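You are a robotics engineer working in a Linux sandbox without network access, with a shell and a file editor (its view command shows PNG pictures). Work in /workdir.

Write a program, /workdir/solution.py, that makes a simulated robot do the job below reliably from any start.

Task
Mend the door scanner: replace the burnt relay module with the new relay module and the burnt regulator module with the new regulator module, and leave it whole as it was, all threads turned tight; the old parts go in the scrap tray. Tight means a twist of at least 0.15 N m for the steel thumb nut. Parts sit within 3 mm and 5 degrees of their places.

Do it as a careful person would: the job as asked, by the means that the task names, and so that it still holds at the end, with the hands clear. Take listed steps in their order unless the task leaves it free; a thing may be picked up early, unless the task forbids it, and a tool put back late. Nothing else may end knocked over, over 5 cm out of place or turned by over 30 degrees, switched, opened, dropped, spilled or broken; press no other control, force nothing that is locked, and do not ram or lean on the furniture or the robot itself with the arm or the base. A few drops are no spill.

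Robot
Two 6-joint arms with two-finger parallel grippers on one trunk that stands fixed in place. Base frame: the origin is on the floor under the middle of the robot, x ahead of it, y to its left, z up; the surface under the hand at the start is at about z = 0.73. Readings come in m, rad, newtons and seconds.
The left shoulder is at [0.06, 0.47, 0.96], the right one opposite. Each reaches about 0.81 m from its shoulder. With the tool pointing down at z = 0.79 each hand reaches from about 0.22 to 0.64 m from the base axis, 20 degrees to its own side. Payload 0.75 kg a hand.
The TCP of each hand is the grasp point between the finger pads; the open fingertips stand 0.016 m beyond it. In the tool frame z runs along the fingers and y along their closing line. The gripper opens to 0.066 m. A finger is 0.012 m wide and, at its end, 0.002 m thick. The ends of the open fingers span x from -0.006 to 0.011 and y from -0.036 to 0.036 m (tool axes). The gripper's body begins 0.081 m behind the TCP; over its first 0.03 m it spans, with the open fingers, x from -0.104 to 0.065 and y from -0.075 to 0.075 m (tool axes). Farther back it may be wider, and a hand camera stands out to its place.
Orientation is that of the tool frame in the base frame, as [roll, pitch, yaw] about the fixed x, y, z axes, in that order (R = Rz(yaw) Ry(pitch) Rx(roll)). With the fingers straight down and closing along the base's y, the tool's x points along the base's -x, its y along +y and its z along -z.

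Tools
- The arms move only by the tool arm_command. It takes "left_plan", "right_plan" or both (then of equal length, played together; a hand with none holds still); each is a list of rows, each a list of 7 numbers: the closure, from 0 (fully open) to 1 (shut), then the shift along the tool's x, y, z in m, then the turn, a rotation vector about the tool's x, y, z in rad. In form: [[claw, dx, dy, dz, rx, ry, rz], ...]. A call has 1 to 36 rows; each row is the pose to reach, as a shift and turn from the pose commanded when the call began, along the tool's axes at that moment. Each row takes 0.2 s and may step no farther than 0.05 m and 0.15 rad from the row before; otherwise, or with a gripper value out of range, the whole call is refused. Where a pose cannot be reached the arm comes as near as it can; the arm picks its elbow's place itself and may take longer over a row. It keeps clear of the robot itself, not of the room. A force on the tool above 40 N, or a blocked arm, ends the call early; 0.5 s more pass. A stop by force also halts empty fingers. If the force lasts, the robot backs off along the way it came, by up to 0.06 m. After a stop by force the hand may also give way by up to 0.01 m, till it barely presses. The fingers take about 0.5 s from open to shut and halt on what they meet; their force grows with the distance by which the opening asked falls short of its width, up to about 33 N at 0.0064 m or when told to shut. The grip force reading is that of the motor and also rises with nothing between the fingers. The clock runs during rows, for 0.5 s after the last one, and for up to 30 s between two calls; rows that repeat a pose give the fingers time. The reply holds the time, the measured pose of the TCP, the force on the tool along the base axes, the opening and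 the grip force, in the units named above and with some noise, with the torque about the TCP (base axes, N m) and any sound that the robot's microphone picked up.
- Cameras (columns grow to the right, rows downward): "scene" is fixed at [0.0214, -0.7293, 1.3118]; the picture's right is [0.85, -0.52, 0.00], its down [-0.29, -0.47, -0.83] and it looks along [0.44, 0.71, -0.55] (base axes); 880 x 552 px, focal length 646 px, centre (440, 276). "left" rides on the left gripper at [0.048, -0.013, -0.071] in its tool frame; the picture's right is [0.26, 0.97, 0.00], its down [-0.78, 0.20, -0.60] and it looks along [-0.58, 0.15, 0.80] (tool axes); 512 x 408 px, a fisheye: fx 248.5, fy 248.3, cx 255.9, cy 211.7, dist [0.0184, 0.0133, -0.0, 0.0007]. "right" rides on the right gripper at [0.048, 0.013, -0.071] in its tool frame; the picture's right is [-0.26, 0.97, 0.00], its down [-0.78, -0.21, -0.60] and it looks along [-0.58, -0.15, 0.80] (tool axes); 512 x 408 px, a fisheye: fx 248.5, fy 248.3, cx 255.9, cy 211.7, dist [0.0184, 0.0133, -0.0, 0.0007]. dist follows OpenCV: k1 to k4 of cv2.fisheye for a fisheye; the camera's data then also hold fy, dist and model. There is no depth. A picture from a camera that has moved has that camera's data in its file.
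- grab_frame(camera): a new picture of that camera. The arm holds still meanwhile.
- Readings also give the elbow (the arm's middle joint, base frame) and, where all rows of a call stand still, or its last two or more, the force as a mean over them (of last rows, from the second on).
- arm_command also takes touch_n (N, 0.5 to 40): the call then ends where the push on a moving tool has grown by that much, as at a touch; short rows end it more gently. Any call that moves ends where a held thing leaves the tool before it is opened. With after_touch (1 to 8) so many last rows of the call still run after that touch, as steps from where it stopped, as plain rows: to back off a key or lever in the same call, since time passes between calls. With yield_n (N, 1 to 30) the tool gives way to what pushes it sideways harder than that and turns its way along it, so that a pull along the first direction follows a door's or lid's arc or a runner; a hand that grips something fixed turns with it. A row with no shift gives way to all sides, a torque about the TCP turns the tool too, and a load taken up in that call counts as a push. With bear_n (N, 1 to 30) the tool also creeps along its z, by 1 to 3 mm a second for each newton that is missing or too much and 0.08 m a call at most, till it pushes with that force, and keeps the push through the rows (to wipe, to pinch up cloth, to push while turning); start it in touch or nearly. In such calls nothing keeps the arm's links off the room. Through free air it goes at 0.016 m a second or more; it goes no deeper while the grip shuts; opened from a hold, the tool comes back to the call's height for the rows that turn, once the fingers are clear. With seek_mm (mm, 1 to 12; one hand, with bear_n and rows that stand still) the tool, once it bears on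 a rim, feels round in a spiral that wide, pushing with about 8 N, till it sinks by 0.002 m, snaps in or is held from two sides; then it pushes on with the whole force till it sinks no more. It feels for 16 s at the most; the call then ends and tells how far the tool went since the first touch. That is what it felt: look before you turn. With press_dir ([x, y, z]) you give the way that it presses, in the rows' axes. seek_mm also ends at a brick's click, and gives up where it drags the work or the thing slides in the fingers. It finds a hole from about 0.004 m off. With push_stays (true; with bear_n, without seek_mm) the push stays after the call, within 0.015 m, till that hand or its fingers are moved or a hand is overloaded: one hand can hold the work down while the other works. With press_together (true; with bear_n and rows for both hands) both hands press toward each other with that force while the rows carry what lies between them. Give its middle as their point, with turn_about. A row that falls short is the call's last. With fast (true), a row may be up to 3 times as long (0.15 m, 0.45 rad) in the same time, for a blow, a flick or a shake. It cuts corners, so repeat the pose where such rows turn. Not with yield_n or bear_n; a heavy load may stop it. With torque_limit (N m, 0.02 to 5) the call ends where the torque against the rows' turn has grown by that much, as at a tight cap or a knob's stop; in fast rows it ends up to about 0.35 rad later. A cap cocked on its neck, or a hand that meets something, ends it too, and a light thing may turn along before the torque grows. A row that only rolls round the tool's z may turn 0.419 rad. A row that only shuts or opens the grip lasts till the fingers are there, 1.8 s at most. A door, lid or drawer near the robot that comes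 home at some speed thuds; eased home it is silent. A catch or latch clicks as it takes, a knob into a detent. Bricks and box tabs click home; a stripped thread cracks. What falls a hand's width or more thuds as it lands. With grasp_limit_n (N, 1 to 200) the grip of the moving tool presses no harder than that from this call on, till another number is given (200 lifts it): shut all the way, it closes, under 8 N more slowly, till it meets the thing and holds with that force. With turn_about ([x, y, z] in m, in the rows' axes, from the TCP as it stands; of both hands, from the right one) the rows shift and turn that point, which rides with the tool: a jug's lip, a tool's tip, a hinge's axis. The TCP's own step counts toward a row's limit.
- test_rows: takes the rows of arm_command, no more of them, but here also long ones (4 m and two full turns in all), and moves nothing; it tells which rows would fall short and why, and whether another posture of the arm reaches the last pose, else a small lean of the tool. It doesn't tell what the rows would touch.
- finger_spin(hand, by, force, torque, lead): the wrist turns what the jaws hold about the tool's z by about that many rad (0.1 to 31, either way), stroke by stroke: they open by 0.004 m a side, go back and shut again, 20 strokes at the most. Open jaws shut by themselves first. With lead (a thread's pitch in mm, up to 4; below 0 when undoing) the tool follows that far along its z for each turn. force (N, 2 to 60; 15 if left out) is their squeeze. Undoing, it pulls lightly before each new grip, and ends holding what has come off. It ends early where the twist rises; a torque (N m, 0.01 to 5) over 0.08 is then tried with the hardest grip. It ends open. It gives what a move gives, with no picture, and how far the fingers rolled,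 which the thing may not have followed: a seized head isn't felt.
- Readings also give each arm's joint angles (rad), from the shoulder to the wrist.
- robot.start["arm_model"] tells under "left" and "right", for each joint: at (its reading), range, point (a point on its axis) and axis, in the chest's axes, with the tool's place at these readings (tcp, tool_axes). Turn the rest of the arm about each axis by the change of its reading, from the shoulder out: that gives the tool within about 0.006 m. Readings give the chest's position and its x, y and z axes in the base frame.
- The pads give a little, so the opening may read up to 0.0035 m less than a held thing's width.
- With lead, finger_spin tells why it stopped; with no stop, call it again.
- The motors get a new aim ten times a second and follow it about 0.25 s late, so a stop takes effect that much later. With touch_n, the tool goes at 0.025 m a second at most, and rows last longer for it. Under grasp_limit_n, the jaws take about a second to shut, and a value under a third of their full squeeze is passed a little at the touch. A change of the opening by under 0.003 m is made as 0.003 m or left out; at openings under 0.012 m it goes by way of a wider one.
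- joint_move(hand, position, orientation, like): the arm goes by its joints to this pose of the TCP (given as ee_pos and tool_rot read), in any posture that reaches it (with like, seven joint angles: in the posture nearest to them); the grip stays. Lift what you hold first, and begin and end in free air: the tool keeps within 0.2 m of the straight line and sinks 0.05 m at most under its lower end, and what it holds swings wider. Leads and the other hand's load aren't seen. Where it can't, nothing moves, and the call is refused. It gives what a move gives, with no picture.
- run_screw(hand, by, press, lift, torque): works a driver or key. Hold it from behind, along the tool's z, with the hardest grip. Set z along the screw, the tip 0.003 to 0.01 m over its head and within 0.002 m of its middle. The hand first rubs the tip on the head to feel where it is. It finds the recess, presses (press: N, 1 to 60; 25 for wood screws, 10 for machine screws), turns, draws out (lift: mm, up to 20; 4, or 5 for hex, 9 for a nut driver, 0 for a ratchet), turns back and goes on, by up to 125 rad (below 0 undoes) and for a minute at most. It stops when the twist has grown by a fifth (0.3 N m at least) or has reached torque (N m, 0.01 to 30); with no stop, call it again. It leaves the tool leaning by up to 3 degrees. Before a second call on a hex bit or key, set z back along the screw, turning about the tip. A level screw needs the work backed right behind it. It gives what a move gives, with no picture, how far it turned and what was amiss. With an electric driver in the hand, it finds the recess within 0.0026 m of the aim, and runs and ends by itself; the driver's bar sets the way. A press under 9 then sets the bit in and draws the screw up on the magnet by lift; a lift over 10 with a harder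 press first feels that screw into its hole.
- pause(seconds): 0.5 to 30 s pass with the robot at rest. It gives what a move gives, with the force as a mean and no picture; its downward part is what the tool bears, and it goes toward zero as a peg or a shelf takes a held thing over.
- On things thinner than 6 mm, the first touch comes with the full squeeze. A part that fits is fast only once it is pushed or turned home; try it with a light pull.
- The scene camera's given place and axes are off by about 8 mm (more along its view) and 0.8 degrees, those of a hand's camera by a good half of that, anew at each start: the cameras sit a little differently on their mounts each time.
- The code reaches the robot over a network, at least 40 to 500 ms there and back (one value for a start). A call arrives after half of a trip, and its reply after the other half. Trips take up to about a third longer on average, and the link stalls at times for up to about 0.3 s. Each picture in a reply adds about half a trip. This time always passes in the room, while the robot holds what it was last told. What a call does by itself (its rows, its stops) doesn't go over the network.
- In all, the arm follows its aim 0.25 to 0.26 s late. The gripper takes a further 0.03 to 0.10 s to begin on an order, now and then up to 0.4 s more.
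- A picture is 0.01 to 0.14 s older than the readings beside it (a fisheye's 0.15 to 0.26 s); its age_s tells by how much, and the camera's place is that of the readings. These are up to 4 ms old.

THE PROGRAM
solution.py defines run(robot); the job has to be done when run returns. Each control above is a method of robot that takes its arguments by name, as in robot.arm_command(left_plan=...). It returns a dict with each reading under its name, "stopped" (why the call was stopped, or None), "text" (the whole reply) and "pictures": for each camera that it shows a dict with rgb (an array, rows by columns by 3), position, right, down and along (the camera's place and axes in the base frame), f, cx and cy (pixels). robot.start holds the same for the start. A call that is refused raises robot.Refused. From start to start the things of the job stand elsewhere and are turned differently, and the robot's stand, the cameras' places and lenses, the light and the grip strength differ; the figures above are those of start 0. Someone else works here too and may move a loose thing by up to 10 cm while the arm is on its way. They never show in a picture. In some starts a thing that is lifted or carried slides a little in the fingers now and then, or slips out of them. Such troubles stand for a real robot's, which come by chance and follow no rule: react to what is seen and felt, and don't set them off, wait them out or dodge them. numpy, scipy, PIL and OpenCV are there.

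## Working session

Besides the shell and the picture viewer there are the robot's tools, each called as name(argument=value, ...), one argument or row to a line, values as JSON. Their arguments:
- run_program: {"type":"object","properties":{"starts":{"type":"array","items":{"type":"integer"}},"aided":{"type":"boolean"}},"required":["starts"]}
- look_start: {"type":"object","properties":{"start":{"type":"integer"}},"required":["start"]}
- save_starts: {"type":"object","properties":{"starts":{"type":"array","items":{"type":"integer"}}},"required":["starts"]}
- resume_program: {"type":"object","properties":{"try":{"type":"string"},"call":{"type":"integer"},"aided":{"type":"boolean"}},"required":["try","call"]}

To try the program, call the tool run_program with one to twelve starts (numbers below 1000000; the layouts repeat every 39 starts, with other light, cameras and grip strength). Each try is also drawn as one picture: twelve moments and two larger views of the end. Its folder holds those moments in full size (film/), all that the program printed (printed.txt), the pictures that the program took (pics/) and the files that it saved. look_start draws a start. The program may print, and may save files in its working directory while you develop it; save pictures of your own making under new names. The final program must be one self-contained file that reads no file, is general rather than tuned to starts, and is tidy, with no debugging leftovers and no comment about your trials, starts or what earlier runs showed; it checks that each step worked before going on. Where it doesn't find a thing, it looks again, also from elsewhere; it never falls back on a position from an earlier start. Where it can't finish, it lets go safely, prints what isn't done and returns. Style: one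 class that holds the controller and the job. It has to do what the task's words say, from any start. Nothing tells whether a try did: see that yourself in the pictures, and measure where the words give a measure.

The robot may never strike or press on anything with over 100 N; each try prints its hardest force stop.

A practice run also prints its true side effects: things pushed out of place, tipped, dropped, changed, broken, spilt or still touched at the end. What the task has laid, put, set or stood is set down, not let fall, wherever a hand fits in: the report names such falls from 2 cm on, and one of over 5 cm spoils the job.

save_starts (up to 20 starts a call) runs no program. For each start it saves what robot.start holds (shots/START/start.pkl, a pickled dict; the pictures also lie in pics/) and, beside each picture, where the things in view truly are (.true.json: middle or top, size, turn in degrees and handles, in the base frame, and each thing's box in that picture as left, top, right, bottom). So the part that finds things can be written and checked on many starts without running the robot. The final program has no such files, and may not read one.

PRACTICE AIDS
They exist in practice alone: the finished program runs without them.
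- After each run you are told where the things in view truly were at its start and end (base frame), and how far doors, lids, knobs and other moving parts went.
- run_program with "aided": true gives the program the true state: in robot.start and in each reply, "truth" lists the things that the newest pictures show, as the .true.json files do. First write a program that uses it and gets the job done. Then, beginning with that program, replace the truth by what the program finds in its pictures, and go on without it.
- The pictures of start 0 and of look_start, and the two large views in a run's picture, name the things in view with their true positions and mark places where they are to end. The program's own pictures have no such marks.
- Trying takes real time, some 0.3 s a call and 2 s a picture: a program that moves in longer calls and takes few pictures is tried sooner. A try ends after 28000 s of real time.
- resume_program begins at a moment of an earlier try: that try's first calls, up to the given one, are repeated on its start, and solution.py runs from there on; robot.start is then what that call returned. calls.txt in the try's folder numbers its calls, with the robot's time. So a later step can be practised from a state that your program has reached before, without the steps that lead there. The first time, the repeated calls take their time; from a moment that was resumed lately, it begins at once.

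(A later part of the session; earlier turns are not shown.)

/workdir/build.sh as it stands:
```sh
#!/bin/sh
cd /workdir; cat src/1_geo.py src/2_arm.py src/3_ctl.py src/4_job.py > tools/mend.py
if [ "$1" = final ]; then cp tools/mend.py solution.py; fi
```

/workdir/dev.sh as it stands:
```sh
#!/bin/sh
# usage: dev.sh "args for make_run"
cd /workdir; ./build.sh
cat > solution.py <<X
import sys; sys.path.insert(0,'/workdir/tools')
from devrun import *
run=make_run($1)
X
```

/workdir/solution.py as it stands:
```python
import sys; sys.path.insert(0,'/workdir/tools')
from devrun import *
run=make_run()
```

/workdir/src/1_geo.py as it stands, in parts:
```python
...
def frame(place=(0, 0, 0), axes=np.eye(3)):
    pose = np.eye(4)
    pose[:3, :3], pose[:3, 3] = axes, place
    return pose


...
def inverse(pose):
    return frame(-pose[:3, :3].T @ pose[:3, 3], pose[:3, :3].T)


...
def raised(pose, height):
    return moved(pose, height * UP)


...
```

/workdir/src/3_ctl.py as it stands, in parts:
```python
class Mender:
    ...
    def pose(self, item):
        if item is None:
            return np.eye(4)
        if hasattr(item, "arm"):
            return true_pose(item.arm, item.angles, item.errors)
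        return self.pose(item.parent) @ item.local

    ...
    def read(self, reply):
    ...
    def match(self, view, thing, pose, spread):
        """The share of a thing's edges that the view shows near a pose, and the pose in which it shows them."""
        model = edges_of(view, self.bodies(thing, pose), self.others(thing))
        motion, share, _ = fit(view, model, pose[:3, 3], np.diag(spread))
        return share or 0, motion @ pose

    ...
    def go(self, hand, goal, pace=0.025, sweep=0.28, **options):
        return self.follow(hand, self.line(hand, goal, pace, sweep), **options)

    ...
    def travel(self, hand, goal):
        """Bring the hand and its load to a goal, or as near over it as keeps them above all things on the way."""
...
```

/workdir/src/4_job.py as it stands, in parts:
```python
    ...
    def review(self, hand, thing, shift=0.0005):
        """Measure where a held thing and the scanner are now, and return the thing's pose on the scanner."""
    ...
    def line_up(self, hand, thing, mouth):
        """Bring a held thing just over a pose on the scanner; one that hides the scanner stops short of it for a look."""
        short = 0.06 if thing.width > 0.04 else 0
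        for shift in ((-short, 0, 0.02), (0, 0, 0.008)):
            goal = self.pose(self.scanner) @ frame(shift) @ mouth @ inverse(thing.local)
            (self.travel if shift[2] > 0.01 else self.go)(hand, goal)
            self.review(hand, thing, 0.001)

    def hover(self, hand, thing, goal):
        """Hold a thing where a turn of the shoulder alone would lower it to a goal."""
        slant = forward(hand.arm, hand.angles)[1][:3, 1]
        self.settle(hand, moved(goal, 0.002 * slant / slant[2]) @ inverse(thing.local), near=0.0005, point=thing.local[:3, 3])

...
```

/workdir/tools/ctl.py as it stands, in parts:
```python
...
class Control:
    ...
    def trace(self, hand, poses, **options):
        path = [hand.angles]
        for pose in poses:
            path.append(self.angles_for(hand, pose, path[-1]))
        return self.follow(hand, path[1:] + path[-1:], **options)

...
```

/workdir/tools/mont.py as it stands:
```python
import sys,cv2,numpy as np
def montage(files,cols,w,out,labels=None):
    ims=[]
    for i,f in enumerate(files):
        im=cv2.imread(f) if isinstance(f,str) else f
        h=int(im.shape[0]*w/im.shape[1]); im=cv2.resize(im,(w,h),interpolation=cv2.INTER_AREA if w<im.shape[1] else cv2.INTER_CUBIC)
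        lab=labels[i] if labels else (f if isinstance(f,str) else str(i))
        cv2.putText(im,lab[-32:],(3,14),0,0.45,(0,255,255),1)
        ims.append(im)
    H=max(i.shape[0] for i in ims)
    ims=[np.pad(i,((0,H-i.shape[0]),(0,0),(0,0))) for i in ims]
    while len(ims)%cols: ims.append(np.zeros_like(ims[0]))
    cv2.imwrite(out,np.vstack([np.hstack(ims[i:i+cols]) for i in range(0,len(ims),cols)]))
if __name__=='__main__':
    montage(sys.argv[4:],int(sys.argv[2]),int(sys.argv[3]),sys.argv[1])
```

```bash
cd /workdir; cat tools/devrun.py; cat tools/rp.py; cat tools/jl.py; ls runs | tail -30
```

```text
"""dev wrapper: logs everything, allows resume"""
import numpy as np, pickle, time, traceback, copy, sys
import mend
from mend import *
np.set_printoptions(precision=1,suppress=True,linewidth=200)
class Rec:
    def __init__(s,robot,n0=0):
        s._r=robot; s.start=robot.start; s.Refused=robot.Refused; s.n=n0; s.log={n0:('start',{},s._strip(robot.start))}; s.t=robot.start.get('time_s',0); s.truth=robot.start.get('truth'); s.last=robot.start
    def _strip(s,r):
        d=dict(r); d['pictures']={c:{k:v for k,v in p.items() if k!='rgb'} for c,p in r.get('pictures',{}).items()}; d.pop('text',None); return d
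    def __getattr__(s,name):
        f=getattr(s._r,name)
        def g(**k):
            r=f(**k); s.n+=1; s.log[s.n]=(name,k,s._strip(r)); s.t=r.get('time_s',s.t)
            if name=='grab_frame' and r.get('truth') is not None: s.truth=r['truth']
            if r.get('heard'): print(f'   #{s.n} HEARD',r['heard'])
            if r.get('stopped'): print(f'   #{s.n} STOPPED',r['stopped'])
            return r
        return g
TRUE={'scanner':'scanner back plate','cover':'scanner cover','new relay':'new relay module','new regulator':'new regulator module','burnt relay':'burnt relay module','burnt regulator':'burnt regulator module','left nut':'steel thumb nut','right nut':'steel thumb nut','scrap tray':'scrap tray','clamp':'clamp','coil board':'coil'}
def P(T): return f"({T[0,3]*1e3:.1f},{T[1,3]*1e3:.1f},{(T[2,3]-BOARD_TOP)*1e3:.1f}|{np.degrees(yaw_of(T)):.1f},t{np.degrees(np.arccos(min(1,abs(T[2,2])))):.1f})"
class Dev(Mender):
    depth=0
    def say(s,*a): print(f"#{s.robot.n} "+'  '*s.depth+' '.join(str(x) for x in a))
    def state(s): return pickle.dumps({k:v for k,v in s.__dict__.items() if k not in('robot','snaps','steps_log','depth','last_share','shares')})
    def look(s,hand):
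        s.snaps[s.robot.n+1]=s.state()
        return super().look(hand)
    def tr(s,thing):
        if not s.robot.truth: return ''
        c=apply(s.pose(thing),np.mean(bounds([(thing.solids,np.eye(4))]),0))
        ts=[t for t in s.robot.truth if TRUE[thing.name] in t['name'] and 'centre' in t]
        if not ts: return 'T-'
        t=min(ts,key=lambda t:np.linalg.norm(np.array(t['centre'])-c))
        dy=(np.degrees(yaw_of(s.pose(thing)))-t['yaw']-90+180)%360-180
        return f"err{(c-np.array(t['centre']))*1e3} dyaw {dy:.1f} tilt {t['tilt']}"
    def learn(s,view,item,model,least,guess=None):
        before=s.pose(item); rel=inverse(view.pose)@before
        f=mend.fit; got=[]
        def spy(*a): r=f(*a); got.append(r); return r
        mend.fit=spy
        try: ok=super().learn(view,item,model,least,guess)
        finally: mend.fit=f
        m,sh,_=got[0]; d=difference(m@before,before)
        if not(ok and hasattr(item,'arm')): s.say(f"see {view.hand.name[0]} {item.name}: {'ok' if ok else 'NO'} {sh if sh is None else round(sh,2)} d{d[:3]*1e3}{np.degrees(d[3:])} {P(s.pose(item))}", s.tr(item) if not hasattr(item,'arm') else '')
        return ok
    def match(s,view,thing,pose,spread):
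        r=super().match(view,thing,pose,spread); s.say(f"match {thing.name} {r[0]:.2f} {P(r[1])}"); return r
    def settle(s,hand,goal,near=0.0007,point=np.zeros(3)):
        n=s.robot.n; super().settle(hand,goal,near,point); d=difference(goal@frame(point),s.pose(hand)@frame(point))
        s.say(f"settle {hand.name[0]} {s.robot.n-n} calls miss{d[:3]*1e3}{np.degrees(d[3:])}")
    def grip(s,hand,opening,*a,**k):
        super().grip(hand,opening,*a,**k); s.say(f"grip {hand.name[0]} {opening*1e3:.0f} {a} -> {hand.width*1e3:.1f}")
    def attempt(s,step,*a):
        s.steps_log.append((s.robot.n,step.__name__,s.state()))
        s.say(f"===== STEP {len(s.steps_log)-1} {step.__name__} {[getattr(x,'name',x) for x in a]} t={s.robot.t:.0f}")
        return super().attempt(step,*a)
def traced(name):
    def f(s,*a,**k):
        s.say(name,*[P(x) if isinstance(x,np.ndarray) and x.shape==(4,4) else getattr(x,'name',x) for x in a],k or '')
        s.depth+=1
        try: return getattr(Mender,name)(s,*a,**k)
        finally: s.depth-=1
    return f
for n in 'pick set_down slip_on wiggle_in hold_down pull tighten free_hands put_aside seek look_over inspect move release'.split():
    if hasattr(Mender,n): setattr(Dev,n,traced(n))
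def make_run(resume=None,step=0,stop=None,cls=Dev):
    def run(robot):
        t0=time.process_time(); out=sys.stdout; sys.stdout=open('trace.txt','w')
        if resume:
            log=pickle.load(open(f'/workdir/runs/{resume}/steps.pkl','rb')); n0,_,st=log[step]
            M=cls.__new__(cls); M.__dict__.update(pickle.loads(st)); M.robot=Rec(robot,n0); M.steps_log=log[:step]
            for t in M.things.values(): t.__dict__.update(PARTS[t.name])
        else:
            M=cls.__new__(cls); M.steps_log=[]; M.snaps={}; M.__init__(Rec(robot))
        M.snaps={}; M.troubles=[]
        def pr(*a): print(*a); M.troubles.append(f'#{M.robot.n} '+' '.join(map(str,a))[:150])
        mend.print=pr
        allsteps=list(Mender.steps(M)); M.steps=lambda: allsteps[step:stop]
        st=M.state; M.state=lambda: pickle.dumps({k:v for k,v in M.__dict__.items() if k not in('robot','snaps','steps_log','depth','steps','state','troubles')})
        try: M.mend()
        except Exception: M.troubles.append(traceback.format_exc()[-700:])
        sys.stdout.flush(); sys.stdout=out; print('SUMMARY',*M.troubles,sep='\n'); print('END calls',M.robot.n,'time',M.robot.t,'cpu',time.process_time()-t0)
        pickle.dump(M.robot.log,open('log.pkl','wb')); pickle.dump(M.snaps,open('snaps.pkl','wb')); pickle.dump(M.steps_log,open('steps.pkl','wb'))
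    return run
"""offline replay of a picture of a run"""
import sys,glob,pickle,os,re
sys.path.insert(0,'/workdir/tools')
import numpy as np, cv2
from devrun import *
import mend
from mont import montage
class Run:
    def __init__(s,name):
        s.dir=glob.glob(f'/workdir/runs/{name}*')[0]
        s.log=pickle.load(open(s.dir+'/log.pkl','rb')); s.snaps=pickle.load(open(s.dir+'/snaps.pkl','rb'))
        fs=sorted([f for f in glob.glob(s.dir+'/pics/*.png') if 'scene' not in f],key=lambda f:int(os.path.basename(f).split('_')[0]))
        ns=[n for n in sorted(s.log) if s.log[n][0]=='grab_frame' and s.log[n][1]['camera']!='scene']
        s.files=dict(zip(ns,fs[len(fs)-len(ns):]))
    def rgb(s,n): return cv2.imread(s.files[n])[:,:,::-1].copy()
    def at(s,n,cls=Dev):
        M=cls.__new__(cls); M.__dict__.update(pickle.loads(s.snaps[n])); M.snaps={}
        for t in M.things.values(): t.__dict__.update(PARTS[t.name])
        _,k,r=s.log[n]; M.robot=SimpleNamespace(n=n,truth=r.get('truth'))
        hand=[h for h in M.hands if h.name==k['camera']][0]
        pic=dict(r['pictures'][hand.name],rgb=s.rgb(n))
        return M,M.view_of(hand,pic)
def draw(view,bodies,others=[],S=3,crop=True,im=None,pad=20):
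    if im is None: im=cv2.resize(view.rgb[:,:,::-1].astype(np.uint8),None,fx=S,fy=S,interpolation=cv2.INTER_CUBIC)
    e=edges_seen(view,bodies,others,0.012)
    if len(e.points)==0: return im
    px=pixels_of(view,e.points); off,cl=measure(view,e,px,2)
    for p,o,c in zip(px,off,cl):
        cv2.circle(im,tuple(np.round(((p+0.5)*S-0.5)*16).astype(int)),16,(0,255,0) if (c>0.4 and abs(o)<1) else (0,0,255),-1,cv2.LINE_AA,4)
    if crop:
        a=np.maximum(px.min(0)-pad,0)*S; b=(px.max(0)+pad)*S
        im=im[int(a[1]):int(b[1]),int(a[0]):int(b[0])]
    return im
def fitbox(im,w,h):
    s=min(w/im.shape[1],h/im.shape[0]); im=cv2.resize(im,None,fx=s,fy=s,interpolation=cv2.INTER_AREA if s<1 else cv2.INTER_CUBIC)
    o=np.zeros((h,w,3),np.uint8); o[:im.shape[0],:im.shape[1]]=im[:h,:w]; return o
def sheet(ims,cols,w,h,labels=None,out='/workdir/view/m1.png'): montage([fitbox(i,w,h) for i in ims],cols,w,out,labels)
if __name__=='__main__':
    # rp.py run cols n n n:thing ...
    R=Run(sys.argv[1]); cols=int(sys.argv[2]); ims=[]
    for a in sys.argv[3:]:
        n,*t=a.split(':'); n=int(n); n=min(R.files,key=lambda m:abs(m-n))
        if t:
            M,v=R.at(n); th=[x for k,x in M.things.items() if t[0] in k][0]
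            if len(t)>1: M.loosen(th,0.001*FLAT); M.see(v,th)
            ims.append(draw(v,M.bodies(th),M.others(th)))
        else: ims.append(R.rgb(n)[:,:,::-1])
    w=min(768,1536//cols); sheet(ims,cols,w,int(w*0.8),sys.argv[3:])
import sys,pickle,glob,numpy as np
np.set_printoptions(precision=3,suppress=True,linewidth=220)
L=pickle.load(open(glob.glob(f'/workdir/runs/{sys.argv[1]}*')[0]+'/log.pkl','rb'))
for n in range(int(sys.argv[2]),int(sys.argv[3])+1):
    name,k,r=L[n]
    if name!='arm_command': print(n,name,k); continue
    h='left' if 'left_plan' in k else 'right'; p=k[h+'_plan']
    print(n,h[0],len(p),np.array(p[-1]),{a:b for a,b in k.items() if 'plan' not in a and a!='fast'},'ee',np.array(r[h+'_ee_pos']),'q',np.array(r[h+'_joint angles'])[[0,1,3,4,5,6]],'F',r[h+'_wrist_force'],'Tz',r[h+'_wrist_torque'][2],'w',r[h+'_width'],(r['stopped'] or '')[:30])
002_start1
004_start0
005_start2
006_start13
006_start2
006_start5
007_start2
008_start2
009_start2
010_start2
011_start2
012_start2
013_start2
014_start2
015_start2
016_start2
017_start2
018_start2
019_start2
020_start2
021_start2
022_start2
023_start2
024_start2
025_start0
025_start14
025_start23
025_start4
```

```bash
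cd /workdir; python3 - <<'E'
import re
p='src/4_job.py'; s=open(p).read()
old=s[s.index("        short = 0.06 if thing.width"):s.index("    def hover(")]
new='''        for short in (0.06, 0)[thing.width < 0.04:]:
            self.travel(hand, self.pose(self.scanner) @ frame((-short, 0, 0.02)) @ mouth @ inverse(thing.local))
            self.review(hand, thing, 0.001)
        self.go(hand, self.pose(self.scanner) @ raised(mouth, 0.008) @ inverse(thing.local))
        self.review(hand, thing, 0.001)

'''
s=s.replace(old,new); open(p,'w').write(s)
E
./build.sh final; python3 -c "import solution"; df -h /workdir | tail -1; du -sh runs
```

```text
/dev/vda        252G  2.4G   79G   3% /
862M	runs
```

run_program(
  starts=[4,23],
)

```text
start 4: the program ran to its end; ended at 1737 s after 916 calls; force stops 0; side effects: none; picture: runs/026_start4/film.png
truly, at the start (base frame, m): scanner cover middle [0.518, 0.085, 0.774], turned -90.0 degrees; new relay module middle [0.358, 0.172, 0.753], turned -166.0 degrees; new regulator module middle [0.384, 0.42, 0.753], turned -19.0 degrees; steel thumb nut middle [0.518, 0.151, 0.808], turned -90.0 degrees; steel thumb nut middle [0.518, 0.019, 0.808], turned -90.0 degrees; door scrap top [0.429, -0.215, 0.745], turned -90.0 degrees; scrap tray middle [0.429, -0.215, 0.755], turned -90.0 degrees; scanner back plate middle [0.518, 0.085, 0.776], turned -90.0 degrees; grey project board middle [0.506, 0.085, 0.735], turned -90.0 degrees
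truly, at the end (base frame, m): scanner cover middle [0.519, 0.083, 0.774], turned -89.0 degrees; steel thumb nut middle [0.519, 0.15, 0.808], turned -70.0 degrees; steel thumb nut middle [0.52, 0.018, 0.808], turned -86.0 degrees; burnt relay module middle [0.435, -0.182, 0.757], turned -91.0 degrees; burnt regulator module middle [0.434, -0.245, 0.757], turned -90.0 degrees; door scrap top [0.429, -0.215, 0.745], turned -90.0 degrees; scrap tray middle [0.429, -0.215, 0.755], turned -90.0 degrees; grey project board middle [0.506, 0.085, 0.735], turned -90.0 degrees; scanner back plate middle [0.519, 0.084, 0.776], turned -89.0 degrees
Trouble: the right nut doesn't go on
The scanner is mended.

start 23: the program ran to its end; ended at 1727 s after 997 calls; force stops 0; side effects: none; picture: runs/026_start23/film.png
truly, at the start (base frame, m): scanner cover middle [0.468, -0.065, 0.774], turned -90.0 degrees; new relay module middle [0.554, 0.024, 0.753], turned -155.0 degrees; new regulator module middle [0.439, 0.139, 0.753], turned -171.0 degrees; steel thumb nut middle [0.469, 0.001, 0.808], turned -90.0 degrees; steel thumb nut middle [0.469, -0.131, 0.808], turned -90.0 degrees; door scrap top [0.379, -0.365, 0.745], turned -90.0 degrees; scrap tray middle [0.379, -0.365, 0.755], turned -90.0 degrees; scanner back plate middle [0.468, -0.065, 0.776], turned -90.0 degrees; grey project board middle [0.456, -0.065, 0.735], turned -90.0 degrees; leaflet middle [0.737, -0.065, 0.863], turned -90.0 degrees
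truly, at the end (base frame, m): scanner cover middle [0.468, -0.065, 0.774], turned -89.0 degrees; steel thumb nut middle [0.466, 0.002, 0.808], turned -30.0 degrees; steel thumb nut middle [0.468, -0.13, 0.808], turned -83.0 degrees; burnt relay module middle [0.379, -0.33, 0.757], turned -90.0 degrees; burnt regulator module middle [0.379, -0.397, 0.757], turned -90.0 degrees; door scrap top [0.379, -0.365, 0.745], turned -90.0 degrees; scrap tray middle [0.379, -0.365, 0.755], turned -90.0 degrees; scanner back plate middle [0.467, -0.064, 0.776], turned -89.0 degrees; grey project board middle [0.456, -0.065, 0.735], turned -90.0 degrees
Trouble: the left nut doesn't go on
The scanner is mended.
```

View /workdir/runs/026_start4/film.png

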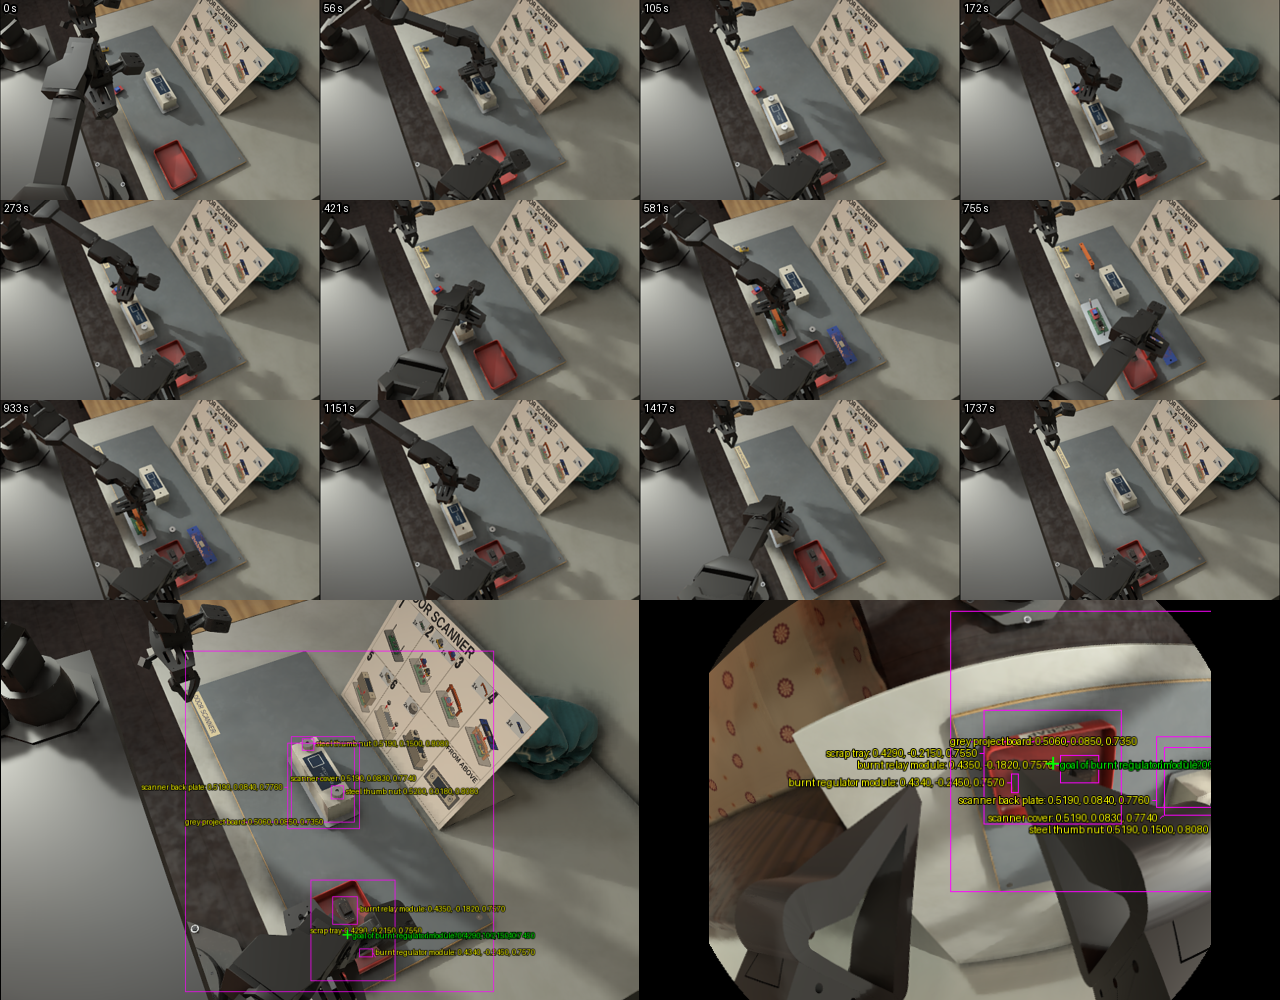

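```bash
cd /workdir; cp tools/mend.py backup/mend_026.py; ls runs/026_start4; head -30 runs/026_start4/calls.txt; cat runs/026_start4/printed.txt
```

```text
calls.txt
film
film.png
pics
printed.txt
solution.py
1 0.3 s grab_frame
2 3.7 s arm_command
3 4.2 s grab_frame
4 8.0 s arm_command
5 10.8 s arm_command
6 11.3 s grab_frame
7 17.2 s arm_command
8 19.8 s arm_command
9 20.4 s grab_frame
10 24.9 s arm_command
11 26.9 s arm_command
12 27.4 s grab_frame
13 32.7 s arm_command
14 33.2 s grab_frame
15 37.0 s arm_command
16 37.4 s grab_frame
17 40.3 s arm_command
18 42.4 s arm_command
19 43.0 s grab_frame
20 45.6 s arm_command
21 47.8 s arm_command
22 48.3 s grab_frame
23 50.4 s arm_command
24 50.9 s grab_frame
25 53.3 s arm_command
26 54.7 s arm_command
27 56.0 s arm_command
28 57.4 s arm_command
29 58.8 s arm_command
30 60.2 s arm_command
Trouble: the right nut doesn't go on
The scanner is mended.
```

```bash
cd /workdir; ./dev.sh ""
```

```text
(no output)
```

run_program(
  starts=[1,3,5,6,7,8],
  aided=true,
)

```text
start 1: the program ran to its end; ended at 1520 s after 858 calls; force stops 0; side effects: none; picture: runs/027_start1/film.png
truly, at the start (base frame, m): scanner cover middle [0.469, -0.065, 0.774], turned -90.0 degrees; new relay module middle [0.325, 0.13, 0.753], turned 20.0 degrees; new regulator module middle [0.474, 0.167, 0.753], turned -123.0 degrees; steel thumb nut middle [0.468, 0.001, 0.808], turned -90.0 degrees; steel thumb nut middle [0.469, -0.131, 0.808], turned -90.0 degrees; door scrap top [0.379, -0.365, 0.745], turned -90.0 degrees; scrap tray middle [0.379, -0.365, 0.755], turned -90.0 degrees; scanner back plate middle [0.469, -0.065, 0.776], turned -90.0 degrees; grey project board middle [0.456, -0.065, 0.735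], turned -90.0 degrees
truly, at the end (base frame, m): scanner cover middle [0.471, -0.061, 0.774], turned -90.0 degrees; steel thumb nut middle [0.471, 0.005, 0.808], turned -73.0 degrees; steel thumb nut middle [0.47, -0.127, 0.808], turned -111.0 degrees; burnt relay module middle [0.382, -0.332, 0.757], turned -90.0 degrees; burnt regulator module middle [0.383, -0.395, 0.757], turned -90.0 degrees; door scrap top [0.379, -0.365, 0.745], turned -90.0 degrees; scrap tray middle [0.379, -0.365, 0.755], turned -90.0 degrees; grey project board middle [0.456, -0.065, 0.735], turned -90.0 degrees; scanner back plate middle [0.47, -0.061, 0.776], turned -91.0 degrees
SUMMARY
#25 Trouble: the new relay isn't where it was
#743 Trouble: the right nut doesn't go on
#858 The scanner is mended.
END calls 858 time 1520.3 cpu 54.78004122

start 3: the program ran to its end; ended at 1362 s after 861 calls; force stops 0; side effects: none; picture: runs/027_start3/film.png
truly, at the start (base frame, m): scanner cover middle [0.418, -0.015, 0.774], turned -90.0 degrees; new relay module middle [0.419, 0.154, 0.753], turned 164.0 degrees; new regulator module middle [0.27, 0.307, 0.753], turned -100.0 degrees; steel thumb nut middle [0.418, 0.051, 0.808], turned -90.0 degrees; steel thumb nut middle [0.418, -0.081, 0.808], turned -90.0 degrees; door scrap top [0.329, -0.315, 0.745], turned -90.0 degrees; scanner back plate middle [0.418, -0.015, 0.776], turned -90.0 degrees; grey project board middle [0.406, -0.015, 0.735], turned -90.0 degrees; scrap tray middle [0.329, -0.315, 0.755], turned -90.0 degrees; leaflet middle [0.676, -0.015, 0.863], turned -90.0 degrees
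truly, at the end (base frame, m): scanner cover middle [0.419, -0.016, 0.774], turned -90.0 degrees; steel thumb nut middle [0.42, 0.049, 0.808], turned -63.0 degrees; steel thumb nut middle [0.42, -0.083, 0.808], turned -74.0 degrees; burnt relay module middle [0.328, -0.281, 0.757], turned -90.0 degrees; burnt regulator module middle [0.328, -0.348, 0.757], turned -90.0 degrees; door scrap top [0.329, -0.315, 0.745], turned -90.0 degrees; scrap tray middle [0.329, -0.315, 0.755], turned -90.0 degrees; scanner back plate middle [0.42, -0.017, 0.776], turned -90.0 degrees; grey project board middle [0.406, -0.015, 0.735], turned -90.0 degrees
SUMMARY
#566 Trouble: the cover isn't where it was
#594 Trouble: the right hand was stopped: stopped in row 6 (right hand): the held thing left the tool; the commanded pose is now the measured one
#861 The scanner is mended.
END calls 861 time 1362.1 cpu 53.167756982

start 5: the program ran to its end; ended at 1197 s after 810 calls; force stops 0; side effects: none; picture: runs/027_start5/film.png
truly, at the start (base frame, m): scanner cover middle [0.418, 0.035, 0.774], turned -90.0 degrees; new relay module middle [0.348, 0.215, 0.753], turned -127.0 degrees; new regulator module middle [0.442, 0.264, 0.753], turned -52.0 degrees; steel thumb nut middle [0.419, 0.101, 0.808], turned -90.0 degrees; steel thumb nut middle [0.419, -0.031, 0.808], turned -90.0 degrees; door scrap top [0.329, -0.265, 0.745], turned -90.0 degrees; scrap tray middle [0.329, -0.265, 0.755], turned -90.0 degrees; scanner back plate middle [0.418, 0.035, 0.776], turned -90.0 degrees; grey project board middle [0.406, 0.035, 0.735], turned -90.0 degrees; leaflet middle [0.676, 0.035, 0.863], turned -90.0 degrees
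truly, at the end (base frame, m): scanner cover middle [0.419, 0.035, 0.774], turned -90.0 degrees; steel thumb nut middle [0.418, 0.1, 0.808], turned -63.0 degrees; steel thumb nut middle [0.418, -0.032, 0.808], turned -70.0 degrees; burnt relay module middle [0.328, -0.232, 0.757], turned -90.0 degrees; burnt regulator module middle [0.326, -0.296, 0.757], turned -90.0 degrees; door scrap top [0.329, -0.265, 0.745], turned -90.0 degrees; scrap tray middle [0.329, -0.265, 0.755], turned -90.0 degrees; scanner back plate middle [0.418, 0.034, 0.776], turned -90.0 degrees; grey project board middle [0.406, 0.035, 0.735], turned -90.0 degrees; leaflet middle [0.676, 0.035, 0.863], turned -90.0 degrees
SUMMARY
#810 The scanner is mended.
END calls 810 time 1197.4 cpu 43.515082183

start 6: the program ran to its end; ended at 1233 s after 785 calls; force stops 0; side effects: none; picture: runs/027_start6/film.png
truly, at the start (base frame, m): scanner cover middle [0.468, 0.035, 0.774], turned -90.0 degrees; new relay module middle [0.466, 0.191, 0.753], turned 155.0 degrees; new regulator module middle [0.31, 0.238, 0.753], turned -49.0 degrees; steel thumb nut middle [0.468, 0.101, 0.808], turned -90.0 degrees; steel thumb nut middle [0.469, -0.031, 0.808], turned -90.0 degrees; door scrap top [0.379, -0.265, 0.745], turned -90.0 degrees; scrap tray middle [0.379, -0.265, 0.755], turned -90.0 degrees; scanner back plate middle [0.468, 0.035, 0.776], turned -90.0 degrees; grey project board middle [0.456, 0.035, 0.735], turned -90.0 degrees; leaflet middle [0.734, -0.038, 0.863], turned -90.0 degrees
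truly, at the end (base frame, m): scanner cover middle [0.468, 0.032, 0.774], turned -91.0 degrees; steel thumb nut middle [0.469, 0.099, 0.808], turned -70.0 degrees; steel thumb nut middle [0.467, -0.033, 0.808], turned -63.0 degrees; burnt relay module middle [0.376, -0.233, 0.757], turned -90.0 degrees; burnt regulator module middle [0.379, -0.296, 0.757], turned -90.0 degrees; door scrap top [0.379, -0.265, 0.745], turned -90.0 degrees; scrap tray middle [0.379, -0.265, 0.755], turned -90.0 degrees; scanner back plate middle [0.468, 0.033, 0.776], turned -91.0 degrees; grey project board middle [0.456, 0.035, 0.735], turned -90.0 degrees
SUMMARY
#347 Trouble: the new relay isn't where it was
#785 The scanner is mended.
END calls 785 time 1232.5 cpu 47.777258925000005

start 7: the program ran to its end; ended at 1206 s after 823 calls; force stops 1, the hardest at 40 N; side effects: door plate was pushed out of place; picture: runs/027_start7/film.png
truly, at the start (base frame, m): scanner cover middle [0.469, -0.115, 0.774], turned -90.0 degrees; new relay module middle [0.432, 0.072, 0.753], turned -132.0 degrees; new regulator module middle [0.384, 0.198, 0.753], turned 136.0 degrees; steel thumb nut middle [0.469, -0.049, 0.808], turned -90.0 degrees; steel thumb nut middle [0.469, -0.181, 0.808], turned -90.0 degrees; door scrap top [0.379, -0.415, 0.745], turned -90.0 degrees; scrap tray middle [0.379, -0.415, 0.755], turned -90.0 degrees; scanner back plate middle [0.469, -0.115, 0.776], turned -90.0 degrees; grey project board middle [0.456, -0.115, 0.735], turned -90.0 degrees; leaflet middle [0.736, -0.117, 0.863], turned -90.0 degrees
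truly, at the end (base frame, m): scanner cover middle [0.37, -0.002, 0.774], turned -87.0 degrees; steel thumb nut middle [0.366, 0.063, 0.814], turned 166.0 degrees; steel thumb nut middle [0.312, -0.167, 0.748], turned 154.0 degrees; burnt relay module middle [0.379, -0.384, 0.757], turned -91.0 degrees; burnt regulator module middle [0.378, -0.448, 0.757], turned -90.0 degrees; door scrap top [0.379, -0.415, 0.745], turned -90.0 degrees; scanner back plate middle [0.369, -0.003, 0.776], turned -87.0 degrees; scrap tray middle [0.379, -0.415, 0.755], turned -90.0 degrees; grey project board middle [0.456, -0.115, 0.735], turned -90.0 degrees; leaflet middle [0.736, -0.117, 0.863], turned -90.0 degrees
SUMMARY
#145 Trouble: the left hand was stopped: stopped in row 8 (left hand): the held thing left the tool; the commanded pose is now the measured one
#207 Trouble: can't find the left nut
#612 Trouble: the clamp doesn't go on
#733 Trouble: the left nut isn't where it was
#779 Trouble: the left hand was stopped: stopped in row 2 (left hand): the force on the tool passed its limit at 40 N (the readings are from after the stop
#806 Trouble: the fingers missed the left nut
#811 Trouble: the left hand was stopped: stopped in row 19 (left hand): the arm was blocked (arm near the robot's body); the commanded pose is now the meas
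#812 Trouble: row 1 steps farther than a row can; nothing moved
#813 Trouble: row 1 steps farther than a row can; nothing moved
#814 Trouble: row 1 steps farther than a row can; nothing moved
#815 Trouble: row 1 steps farther than a row can; nothing moved
#816 Trouble: row 1 steps farther than a row can; nothing moved
#817 Trouble: row 1 steps farther than a row can; nothing moved
#817 Not done: screw the left nut tight; screw the right nut tight; put the scanner back in its place
END calls 817 time 1205.6 cpu 98.786425621

start 8: the program ran to its end; ended at 1174 s after 806 calls; force stops 0; side effects: none; picture: runs/027_start8/film.png
truly, at the start (base frame, m): scanner cover middle [0.468, 0.035, 0.774], turned -90.0 degrees; new relay module middle [0.401, 0.176, 0.753], turned -148.0 degrees; new regulator module middle [0.363, 0.35, 0.753], turned 128.0 degrees; steel thumb nut middle [0.468, 0.101, 0.808], turned -90.0 degrees; steel thumb nut middle [0.468, -0.031, 0.808], turned -90.0 degrees; door scrap top [0.379, -0.265, 0.745], turned -90.0 degrees; scrap tray middle [0.379, -0.265, 0.755], turned -90.0 degrees; scanner back plate middle [0.468, 0.035, 0.776], turned -90.0 degrees; grey project board middle [0.456, 0.035, 0.735], turned -90.0 degrees
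truly, at the end (base frame, m): scanner cover middle [0.47, 0.032, 0.774], turned -91.0 degrees; steel thumb nut middle [0.471, 0.097, 0.808], turned -67.0 degrees; steel thumb nut middle [0.469, -0.035, 0.808], turned -69.0 degrees; burnt relay module middle [0.381, -0.233, 0.757], turned -90.0 degrees; burnt regulator module middle [0.383, -0.296, 0.757], turned -91.0 degrees; door scrap top [0.379, -0.265, 0.745], turned -90.0 degrees; scrap tray middle [0.379, -0.265, 0.755], turned -90.0 degrees; grey project board middle [0.456, 0.035, 0.735], turned -90.0 degrees; scanner back plate middle [0.47, 0.031, 0.776], turned -91.0 degrees
SUMMARY
#806 The scanner is mended.
END calls 806 time 1173.8 cpu 43.180369520999996
```

```bash
cd /workdir; awk -F'[# ]' '{n=$2; if($1=="" && $2=="") n=$5} n>=552 && n<=625' runs/027_start3/trace.txt | cut -c1-200
```

```text
#554   settle l 7 calls miss[ 0.1 -0.  -0. ][-0.   0.1  0. ]
#556   see l coil board: ok 0.66 d[ 0. -0. -0.][-0.1  0.   0. ] (367.5,-3.3,67.0|0.9,t0.3) err[1.5 0.7 0.5] dyaw -1.1 tilt 1
#556   see l scanner: ok 1.0 d[-0.1 -0.  -0. ][-0.  0. -0.] (367.7,-2.7,0.0|0.8,t0.0) err[1.7 0.3 0.5] dyaw -1.2 tilt 0
#558 see l coil board: ok 0.62 d[-0.  0.  0.][-0.  0.  0.] (368.3,-3.3,39.9|0.8,t0.2) err[2.3 0.7 0.4] dyaw -1.2 tilt 1
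#558 see l scanner: ok 0.97 d[0.2 0.6 0. ][-0. -0.  0.] (367.8,-2.1,0.0|0.8,t0.0) err[1.8 0.9 0.5] dyaw -1.2 tilt 0
#558 release left coil board scanner (0.0,0.0,-702.0|0.0,t0.0) 
#559   grip l 31 () -> 31.0
#560 ===== STEP 15 put_on ['cover'] t=872
#563 pick right cover (0.0,0.0,-702.0|0.0,t0.0) 
#566   see r cover: NO 0.01 d[ 0.1 -0.1  0. ][-0. -0.  0.] (497.0,-110.2,0.0|0.1,t0.0) err[ 17.  -97.2   0. ] dyaw -1.9 tilt 0
#566   see r cover: NO 0.13 d[-14.2   1.5   0.2][0.  0.  0.8] (497.0,-110.2,0.0|0.1,t0.0) err[ 17.  -97.2   0. ] dyaw -1.9 tilt 0
#566 free_hands 
#567   grip r 66 () -> 65.8
#570 seek [array([ 0.5, -0.1,  0.7])] 
#570   look_over right [ 0.5 -0.1  0.7] 0.17 0 
#573   match cover 0.30 (377.0,-31.2,0.0|0.9,t3.5)
#573   match cover 0.07 (524.9,-128.0,2.7|43.9,t0.9)
#573   match cover 0.20 (622.2,-62.8,-3.1|-22.4,t1.6)
#573   look_over left [0.4 0.2] 0.17 0 
#577   match cover 0.93 (480.4,-14.2,-0.9|1.2,t0.7)
#577   match cover 0.37 (602.1,-171.8,5.1|43.0,t0.4)
#577   match cover 0.22 (608.0,-81.8,-1.9|49.3,t1.4)
#577   see l cover: ok 0.94 d[ 0.6 -0.6 -0.6][ 0.1  0.1 -0.1] (480.7,-14.3,0.0|1.1,t0.0) err[ 0.7 -1.3  0. ] dyaw -0.9 tilt 0
#578 pick right cover (0.0,0.0,-700.5|-90.0,t17.2) 
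#581   see r cover: ok 0.89 d[ 0.9 -0.6 -0. ][-0.1 -0.  -0.1] (481.4,-14.6,0.0|1.0,t0.0) err[ 1.4 -1.6  0. ] dyaw -1.0 tilt 0
#583   see r cover: ok 0.89 d[ 0.1 -0.3 -0.1][-0.1 -0.  -0. ] (481.5,-14.8,0.0|1.0,t0.0) err[ 1.5 -1.8  0. ] dyaw -1.0 tilt 0
#585   settle r 2 calls miss[-0.9 -0.  -0.4][-0.   0.1  0.1]
#592   settle r 7 calls miss[-0.5  0.3 -0.9][ 0.2  0.1 -0. ]
#593   grip r 0 () -> 57.4
#593 slip_on right cover (0.0,0.0,-735.0|0.0,t0.0) 
   #594 STOPPED stopped in row 6 (right hand): the held thing left the tool; the commanded pose is now the measured one
#594 free_hands 
#595   grip r 18 () -> 18.0
#598 seek [array([ 0.5, -0. ,  0.7])] 
#598   look_over right [ 0.5 -0.   0.7] 0.17 0 
#601   match cover 0.95 (478.7,-17.6,-0.3|2.2,t0.5)
#601   match cover 0.05 (399.7,-121.2,-2.8|-50.4,t1.4)
#601   match cover 0.04 (531.7,-241.0,9.9|-46.2,t0.6)
#601   see r cover: ok 0.96 d[ 0.3 -0.  -0.1][-0.   0.1 -0.1] (479.1,-17.7,0.0|2.2,t0.0) err[ 2.1 -1.7  0. ] dyaw -0.8 tilt 0
#601 pick right cover (0.0,0.0,-700.5|-90.0,t17.2) 
#604   see r cover: ok 0.88 d[-1.   0.3  0.3][-0.  0. -0.] (478.2,-17.5,0.0|2.1,t0.0) err[ 1.2 -1.5  0. ] dyaw -0.9 tilt 0
#606   see r cover: ok 0.89 d[-0.  0.  0.][-0.1 -0.   0. ] (478.2,-17.3,0.0|2.2,t0.0) err[ 1.2 -1.3  0. ] dyaw -0.8 tilt 0
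#607   settle r 1 calls miss[ 0.4 -0.3 -0.9][ 0.1 -0.2 -0.1]
#609   settle r 2 calls miss[0.1 0.4 0.8][0.1 0.1 0.1]
#610   grip r 0 () -> 57.1
#610 slip_on right cover (0.0,0.0,-735.0|0.0,t0.0) 
#613   see r cover: ok 0.67 d[ 0.  -0.1  0.7][-0.  -0.1  0.1] (306.9,-3.8,84.7|1.0,t0.5) err[ 1.7  1.3 -0.2] dyaw -1.0 tilt 1
#613   see r scanner: ok 0.76 d[-0.3  0.1 -0.1][-0.  0.  0.] (367.5,-1.9,0.0|0.9,t0.0) err[1.5 1.1 0.5] dyaw -1.1 tilt 0
#615   see r cover: ok 0.7 d[ 0.  -0.  -0.1][-0. -0.  0.] (367.7,-0.8,86.8|0.9,t0.4) err[ 1.6  0.  -0.1] dyaw -1.1 tilt 0
#615   see r scanner: NO None d[0. 0. 0.][0. 0. 0.] (367.5,-1.9,0.0|0.9,t0.0) err[1.5 1.1 0.5] dyaw -1.1 tilt 0
#617   see r cover: ok 0.68 d[-0. -0.  0.][-0.1  0.   0. ] (368.5,-1.9,26.9|1.1,t0.4) err[ 1.7  0.  -0. ] dyaw -0.9 tilt 0
#617   see r scanner: NO None d[0. 0. 0.][0. 0. 0.] (367.5,-1.9,0.0|0.9,t0.0) err[1.5 1.1 0.5] dyaw -1.1 tilt 0
#625   settle r 8 calls miss[ 0.6 -0.  -0.1][0.3 0.1 0.1]
```

```bash
cd /workdir; cat > tools/tr.py <<'E'
import sys,re,glob
a,b=int(sys.argv[2]),int(sys.argv[3]); n=0
skip=sys.argv[4:] 
for l in open(glob.glob(f'/workdir/runs/{sys.argv[1]}*')[0]+'/trace.txt'):
    m=re.match(r'\s*#(\d+)',l)
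    if m: n=int(m[1])
    if a<=n<=b and not any(k in l for k in skip): print(re.sub(r'  +',' ',l.rstrip())[:190])
E
python3 tools/tr.py 027_start7 135 235 match
```

```text
#135 see l scanner: ok 0.78 d[ 0.1 -0.1 0.1][ 0. -0. 0.2] (372.3,0.7,0.0|2.9,t0.0) err[-0.7 0.7 0.5] dyaw -0.1 tilt 0
#135 settle l 0 calls miss[-0.2 0.2 -0.7][ 0.1 0.2 -0.1]
#136 grip l 0 (14,) -> 21.8
#139 grip l 36 () -> 35.5
#142 see l scanner: ok 0.77 d[-0.1 -0.1 0.1][-0. -0. 0.1] (372.2,0.6,0.0|3.0,t0.0) err[-0.8 -0.4 0.5] dyaw 0.0 tilt 0
#142 settle l 0 calls miss[0.2 0.5 0.3][ 0.1 0.1 -0. ]
#143 grip l 0 (200,) -> 21.5
 #145 STOPPED stopped in row 8 (left hand): the held thing left the tool; the commanded pose is now the measured one
Trouble: the left hand was stopped: stopped in row 8 (left hand): the held thing left the tool; the commanded pose is now the measured one
#145 free_hands
#146 grip l 18 () -> 17.9
#148 seek [array([0.4, 0.1, 0.7])]
#148 look_over left [0.4 0.1 0.7] 0.17 0
#150 look_over left [0.4 0.2] 0.17 0
#152 look_over right [ 0.4 -0.2] 0.17 0
#155 look_over left [0.4 0.3] 0.17 0
#158 look_over right [ 0.4 -0.3] 0.17 0
#161 look_over left [0.5 0.2] 0.17 0
#164 look_over right [ 0.5 -0.2] 0.17 0
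#167 look_over left [0.3 0.1] 0.17 0
#170 look_over right [ 0.3 -0.1] 0.17 0
#173 look_over left [0.4 0.1 0.7] 0.17 2.0
#177 look_over left [0.4 0.2] 0.17 2.0
#179 look_over right [ 0.4 -0.2] 0.17 2.0
#183 look_over left [0.4 0.3] 0.17 2.0
#186 look_over right [ 0.4 -0.3] 0.17 2.0
#189 look_over left [0.5 0.2] 0.17 2.0
#193 look_over right [ 0.5 -0.2] 0.17 2.0
#198 look_over left [0.3 0.1] 0.17 2.0
#203 see l left: NO 0.37 d[ 0. -0. -0.][ 0. -0. -0.] (278.5,98.9,170.9|-161.8,t0.6)
#203 look_over right [ 0.3 -0.1] 0.17 2.0
Trouble: can't find the left nut
#207 free_hands
#208 grip r 66 () -> 65.9
#210 seek [array([0.4, 0.1, 0.7])]
#210 look_over left [0.4 0.1 0.7] 0.17 0
#212 look_over left [0.4 0.2] 0.17 0
#214 look_over right [ 0.4 -0.2] 0.17 0
#217 see r left nut: ok 0.4 d[ 0.1 -0.7 0. ][ 0.7 -0.6 -0. ] (490.9,101.9,0.0|-0.0,t0.9) err[121.9 35.8 -65.9] dyaw 104.0 tilt 0
#217 ===== STEP 5 take_off_nut ['right nut'] t=394
#220 see r scanner: ok 0.61 d[-0.1 0.9 -0.2][ 0. -0.1 -0.1] (372.0,1.3,0.0|2.9,t0.0) err[-1. 1.3 0.5] dyaw -0.1 tilt 0
#222 settle r 2 calls miss[-0.2 0.7 0.5][ 0.3 -0. 0. ]
#224 see r scanner: ok 0.58 d[ 0.5 0. -0.1][ 0. -0.1 -0. ] (372.2,1.3,0.0|2.9,t0.0) err[-0.8 1.3 0.5] dyaw -0.1 tilt 0
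#224 settle r 0 calls miss[-0.1 0.8 -0.3][ 0.1 0.2 -0. ]
#225 grip r 0 (200,) -> 21.8
#229 grip r 36 () -> 35.9
#232 see r scanner: ok 0.65 d[ 0.9 -0.8 -0.1][ 0. 0. -0.] (372.9,0.6,0.0|2.9,t0.0) err[-0.1 -0.4 0.5] dyaw -0.1 tilt 0
#235 settle r 3 calls miss[-0.6 -0.3 0.4][ 0.4 -0.2 0.1]
```

```bash
cd /workdir; python3 tools/jl.py 027_start7 136 148; python3 tools/jl.py 027_start3 592 596; python3 tools/rp.py 027_start7 3 135 142 150 152 217 220
```

```text
136 l 2 [ 1. -0. -0. -0. -0.  0.  0.] {'grasp_limit_n': 14} ee [0.367 0.07  0.827] q [ 0.916  0.679  1.339  0.002  1.129 -2.791] F [3.0, -5.4, 0.2] Tz 0.02 w 0.0218 
137 l 11 [ 1.     0.006  0.     0.011  0.029  0.008 -3.089] {} ee [0.372 0.066 0.827] q [0.913 0.7   1.299 0.002 1.15  0.288] F [-5.4, 6.9, 1.3] Tz 0.01 w 0.0218 
138 l 11 [ 1.     0.006 -0.001 -0.011  0.025 -0.    -2.514] {} ee [0.369 0.07  0.827] q [0.911 0.681 1.332 0.003 1.134 2.806] F [5.5, -6.6, 0.7] Tz -0.03 w 0.0215 
139 l 2 [ 0.455 -0.    -0.    -0.    -0.     0.    -0.   ] {'grasp_limit_n': 200} ee [0.369 0.071 0.827] q [0.911 0.681 1.332 0.    1.136 2.808] F [-0.3, -0.4, -1.1] Tz 0.01 w 0.0355 
140 l 12 [ 0.455  0.007  0.     0.011  0.022 -0.008 -3.076] {} ee [0.37  0.063 0.826] q [ 0.918  0.705  1.292  0.002  1.154 -0.387] F [-4.8, 6.1, 0.1] Tz 0.02 w 0.0355 
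141 l 11 [ 0.455  0.007 -0.    -0.011 -0.02  -0.001  2.395] {} ee [0.366 0.069 0.826] q [ 0.916  0.681  1.339  0.003  1.127 -2.791] F [4.9, -7.0, -2.1] Tz -0.01 w 0.0355 
142 grab_frame {'camera': 'left'}
143 l 2 [ 1. -0. -0. -0. -0. -0.  0.] {'grasp_limit_n': 200} ee [0.367 0.07  0.826] q [ 0.915  0.679  1.339  0.002  1.127 -2.791] F [2.6, -4.8, -0.1] Tz 0.0 w 0.0215 
144 l 12 [ 1.     0.006  0.     0.011  0.029  0.009 -2.807] {} ee [0.371 0.066 0.827] q [0.913 0.703 1.292 0.003 1.157 0.002] F [-1.9, 3.8, 0.1] Tz -0.04 w 0.0215 
145 l 8 [ 1.    -0.003 -0.002 -0.035  0.003 -0.026  0.01 ] {} ee [0.371 0.065 0.846] q [0.913 0.677 1.272 0.003 1.204 0.003] F [3.0, -3.1, 0.6] Tz -0.01 w 0.0 stopped in row 8 (left hand): 
146 l 2 [ 0.727 -0.     0.    -0.     0.     0.     0.   ] {'grasp_limit_n': 200} ee [0.372 0.065 0.846] q [0.913 0.677 1.272 0.003 1.199 0.003] F [2.5, -3.3, 0.5] Tz 0.02 w 0.0179 
147 l 5 [ 0.727 -0.003  0.    -0.032  0.002 -0.027 -0.001] {} ee [0.371 0.066 0.865] q [0.915 0.651 1.251 0.003 1.253 0.003] F [0.4, 0.1, -3.3] Tz 0.0 w 0.0179 
148 l 12 [ 0.727  0.214  0.114 -0.058 -0.009  0.004 -0.933] {} ee [0.332 0.3   0.931] q [ 0.555 -0.035  2.056  0.007  1.114  0.574] F [4.0, -2.2, -0.5] Tz -0.02 w 0.0179 
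592 r 2 [ 0.    -0.    -0.001 -0.     0.002 -0.004 -0.009] {} ee [ 0.482 -0.022  0.799] q [0.733 1.012 0.827 0.283 1.119 2.183] F [10.5, 8.8, -2.5] Tz 0.03 w 0.0658 
593 r 2 [ 1.  0.  0. -0.  0.  0.  0.] {'grasp_limit_n': 200} ee [ 0.481 -0.022  0.799] q [0.735 1.011 0.829 0.283 1.121 2.176] F [1.6, 0.9, 0.4] Tz -0.05 w 0.0574 
594 r 11 [ 1.     0.026 -0.    -0.08  -0.003  0.002 -0.008] {} ee [ 0.48  -0.024  0.845] q [0.733 0.951 0.789 0.276 1.227 2.197] F [2.9, 2.7, 0.4] Tz 0.05 w 0.0 stopped in row 6 (right hand):
595 r 2 [ 0.727 -0.    -0.    -0.     0.     0.     0.   ] {'grasp_limit_n': 200} ee [ 0.48  -0.024  0.845] q [0.733 0.951 0.789 0.276 1.225 2.197] F [3.1, 2.9, 0.5] Tz 0.04 w 0.018 
596 r 5 [ 0.727  0.012 -0.    -0.034 -0.02   0.018 -0.011] {} ee [ 0.478 -0.025  0.866] q [0.731 0.92  0.782 0.274 1.258 2.206] F [2.9, 2.6, -3.1] Tz -0.03 w 0.018 
```

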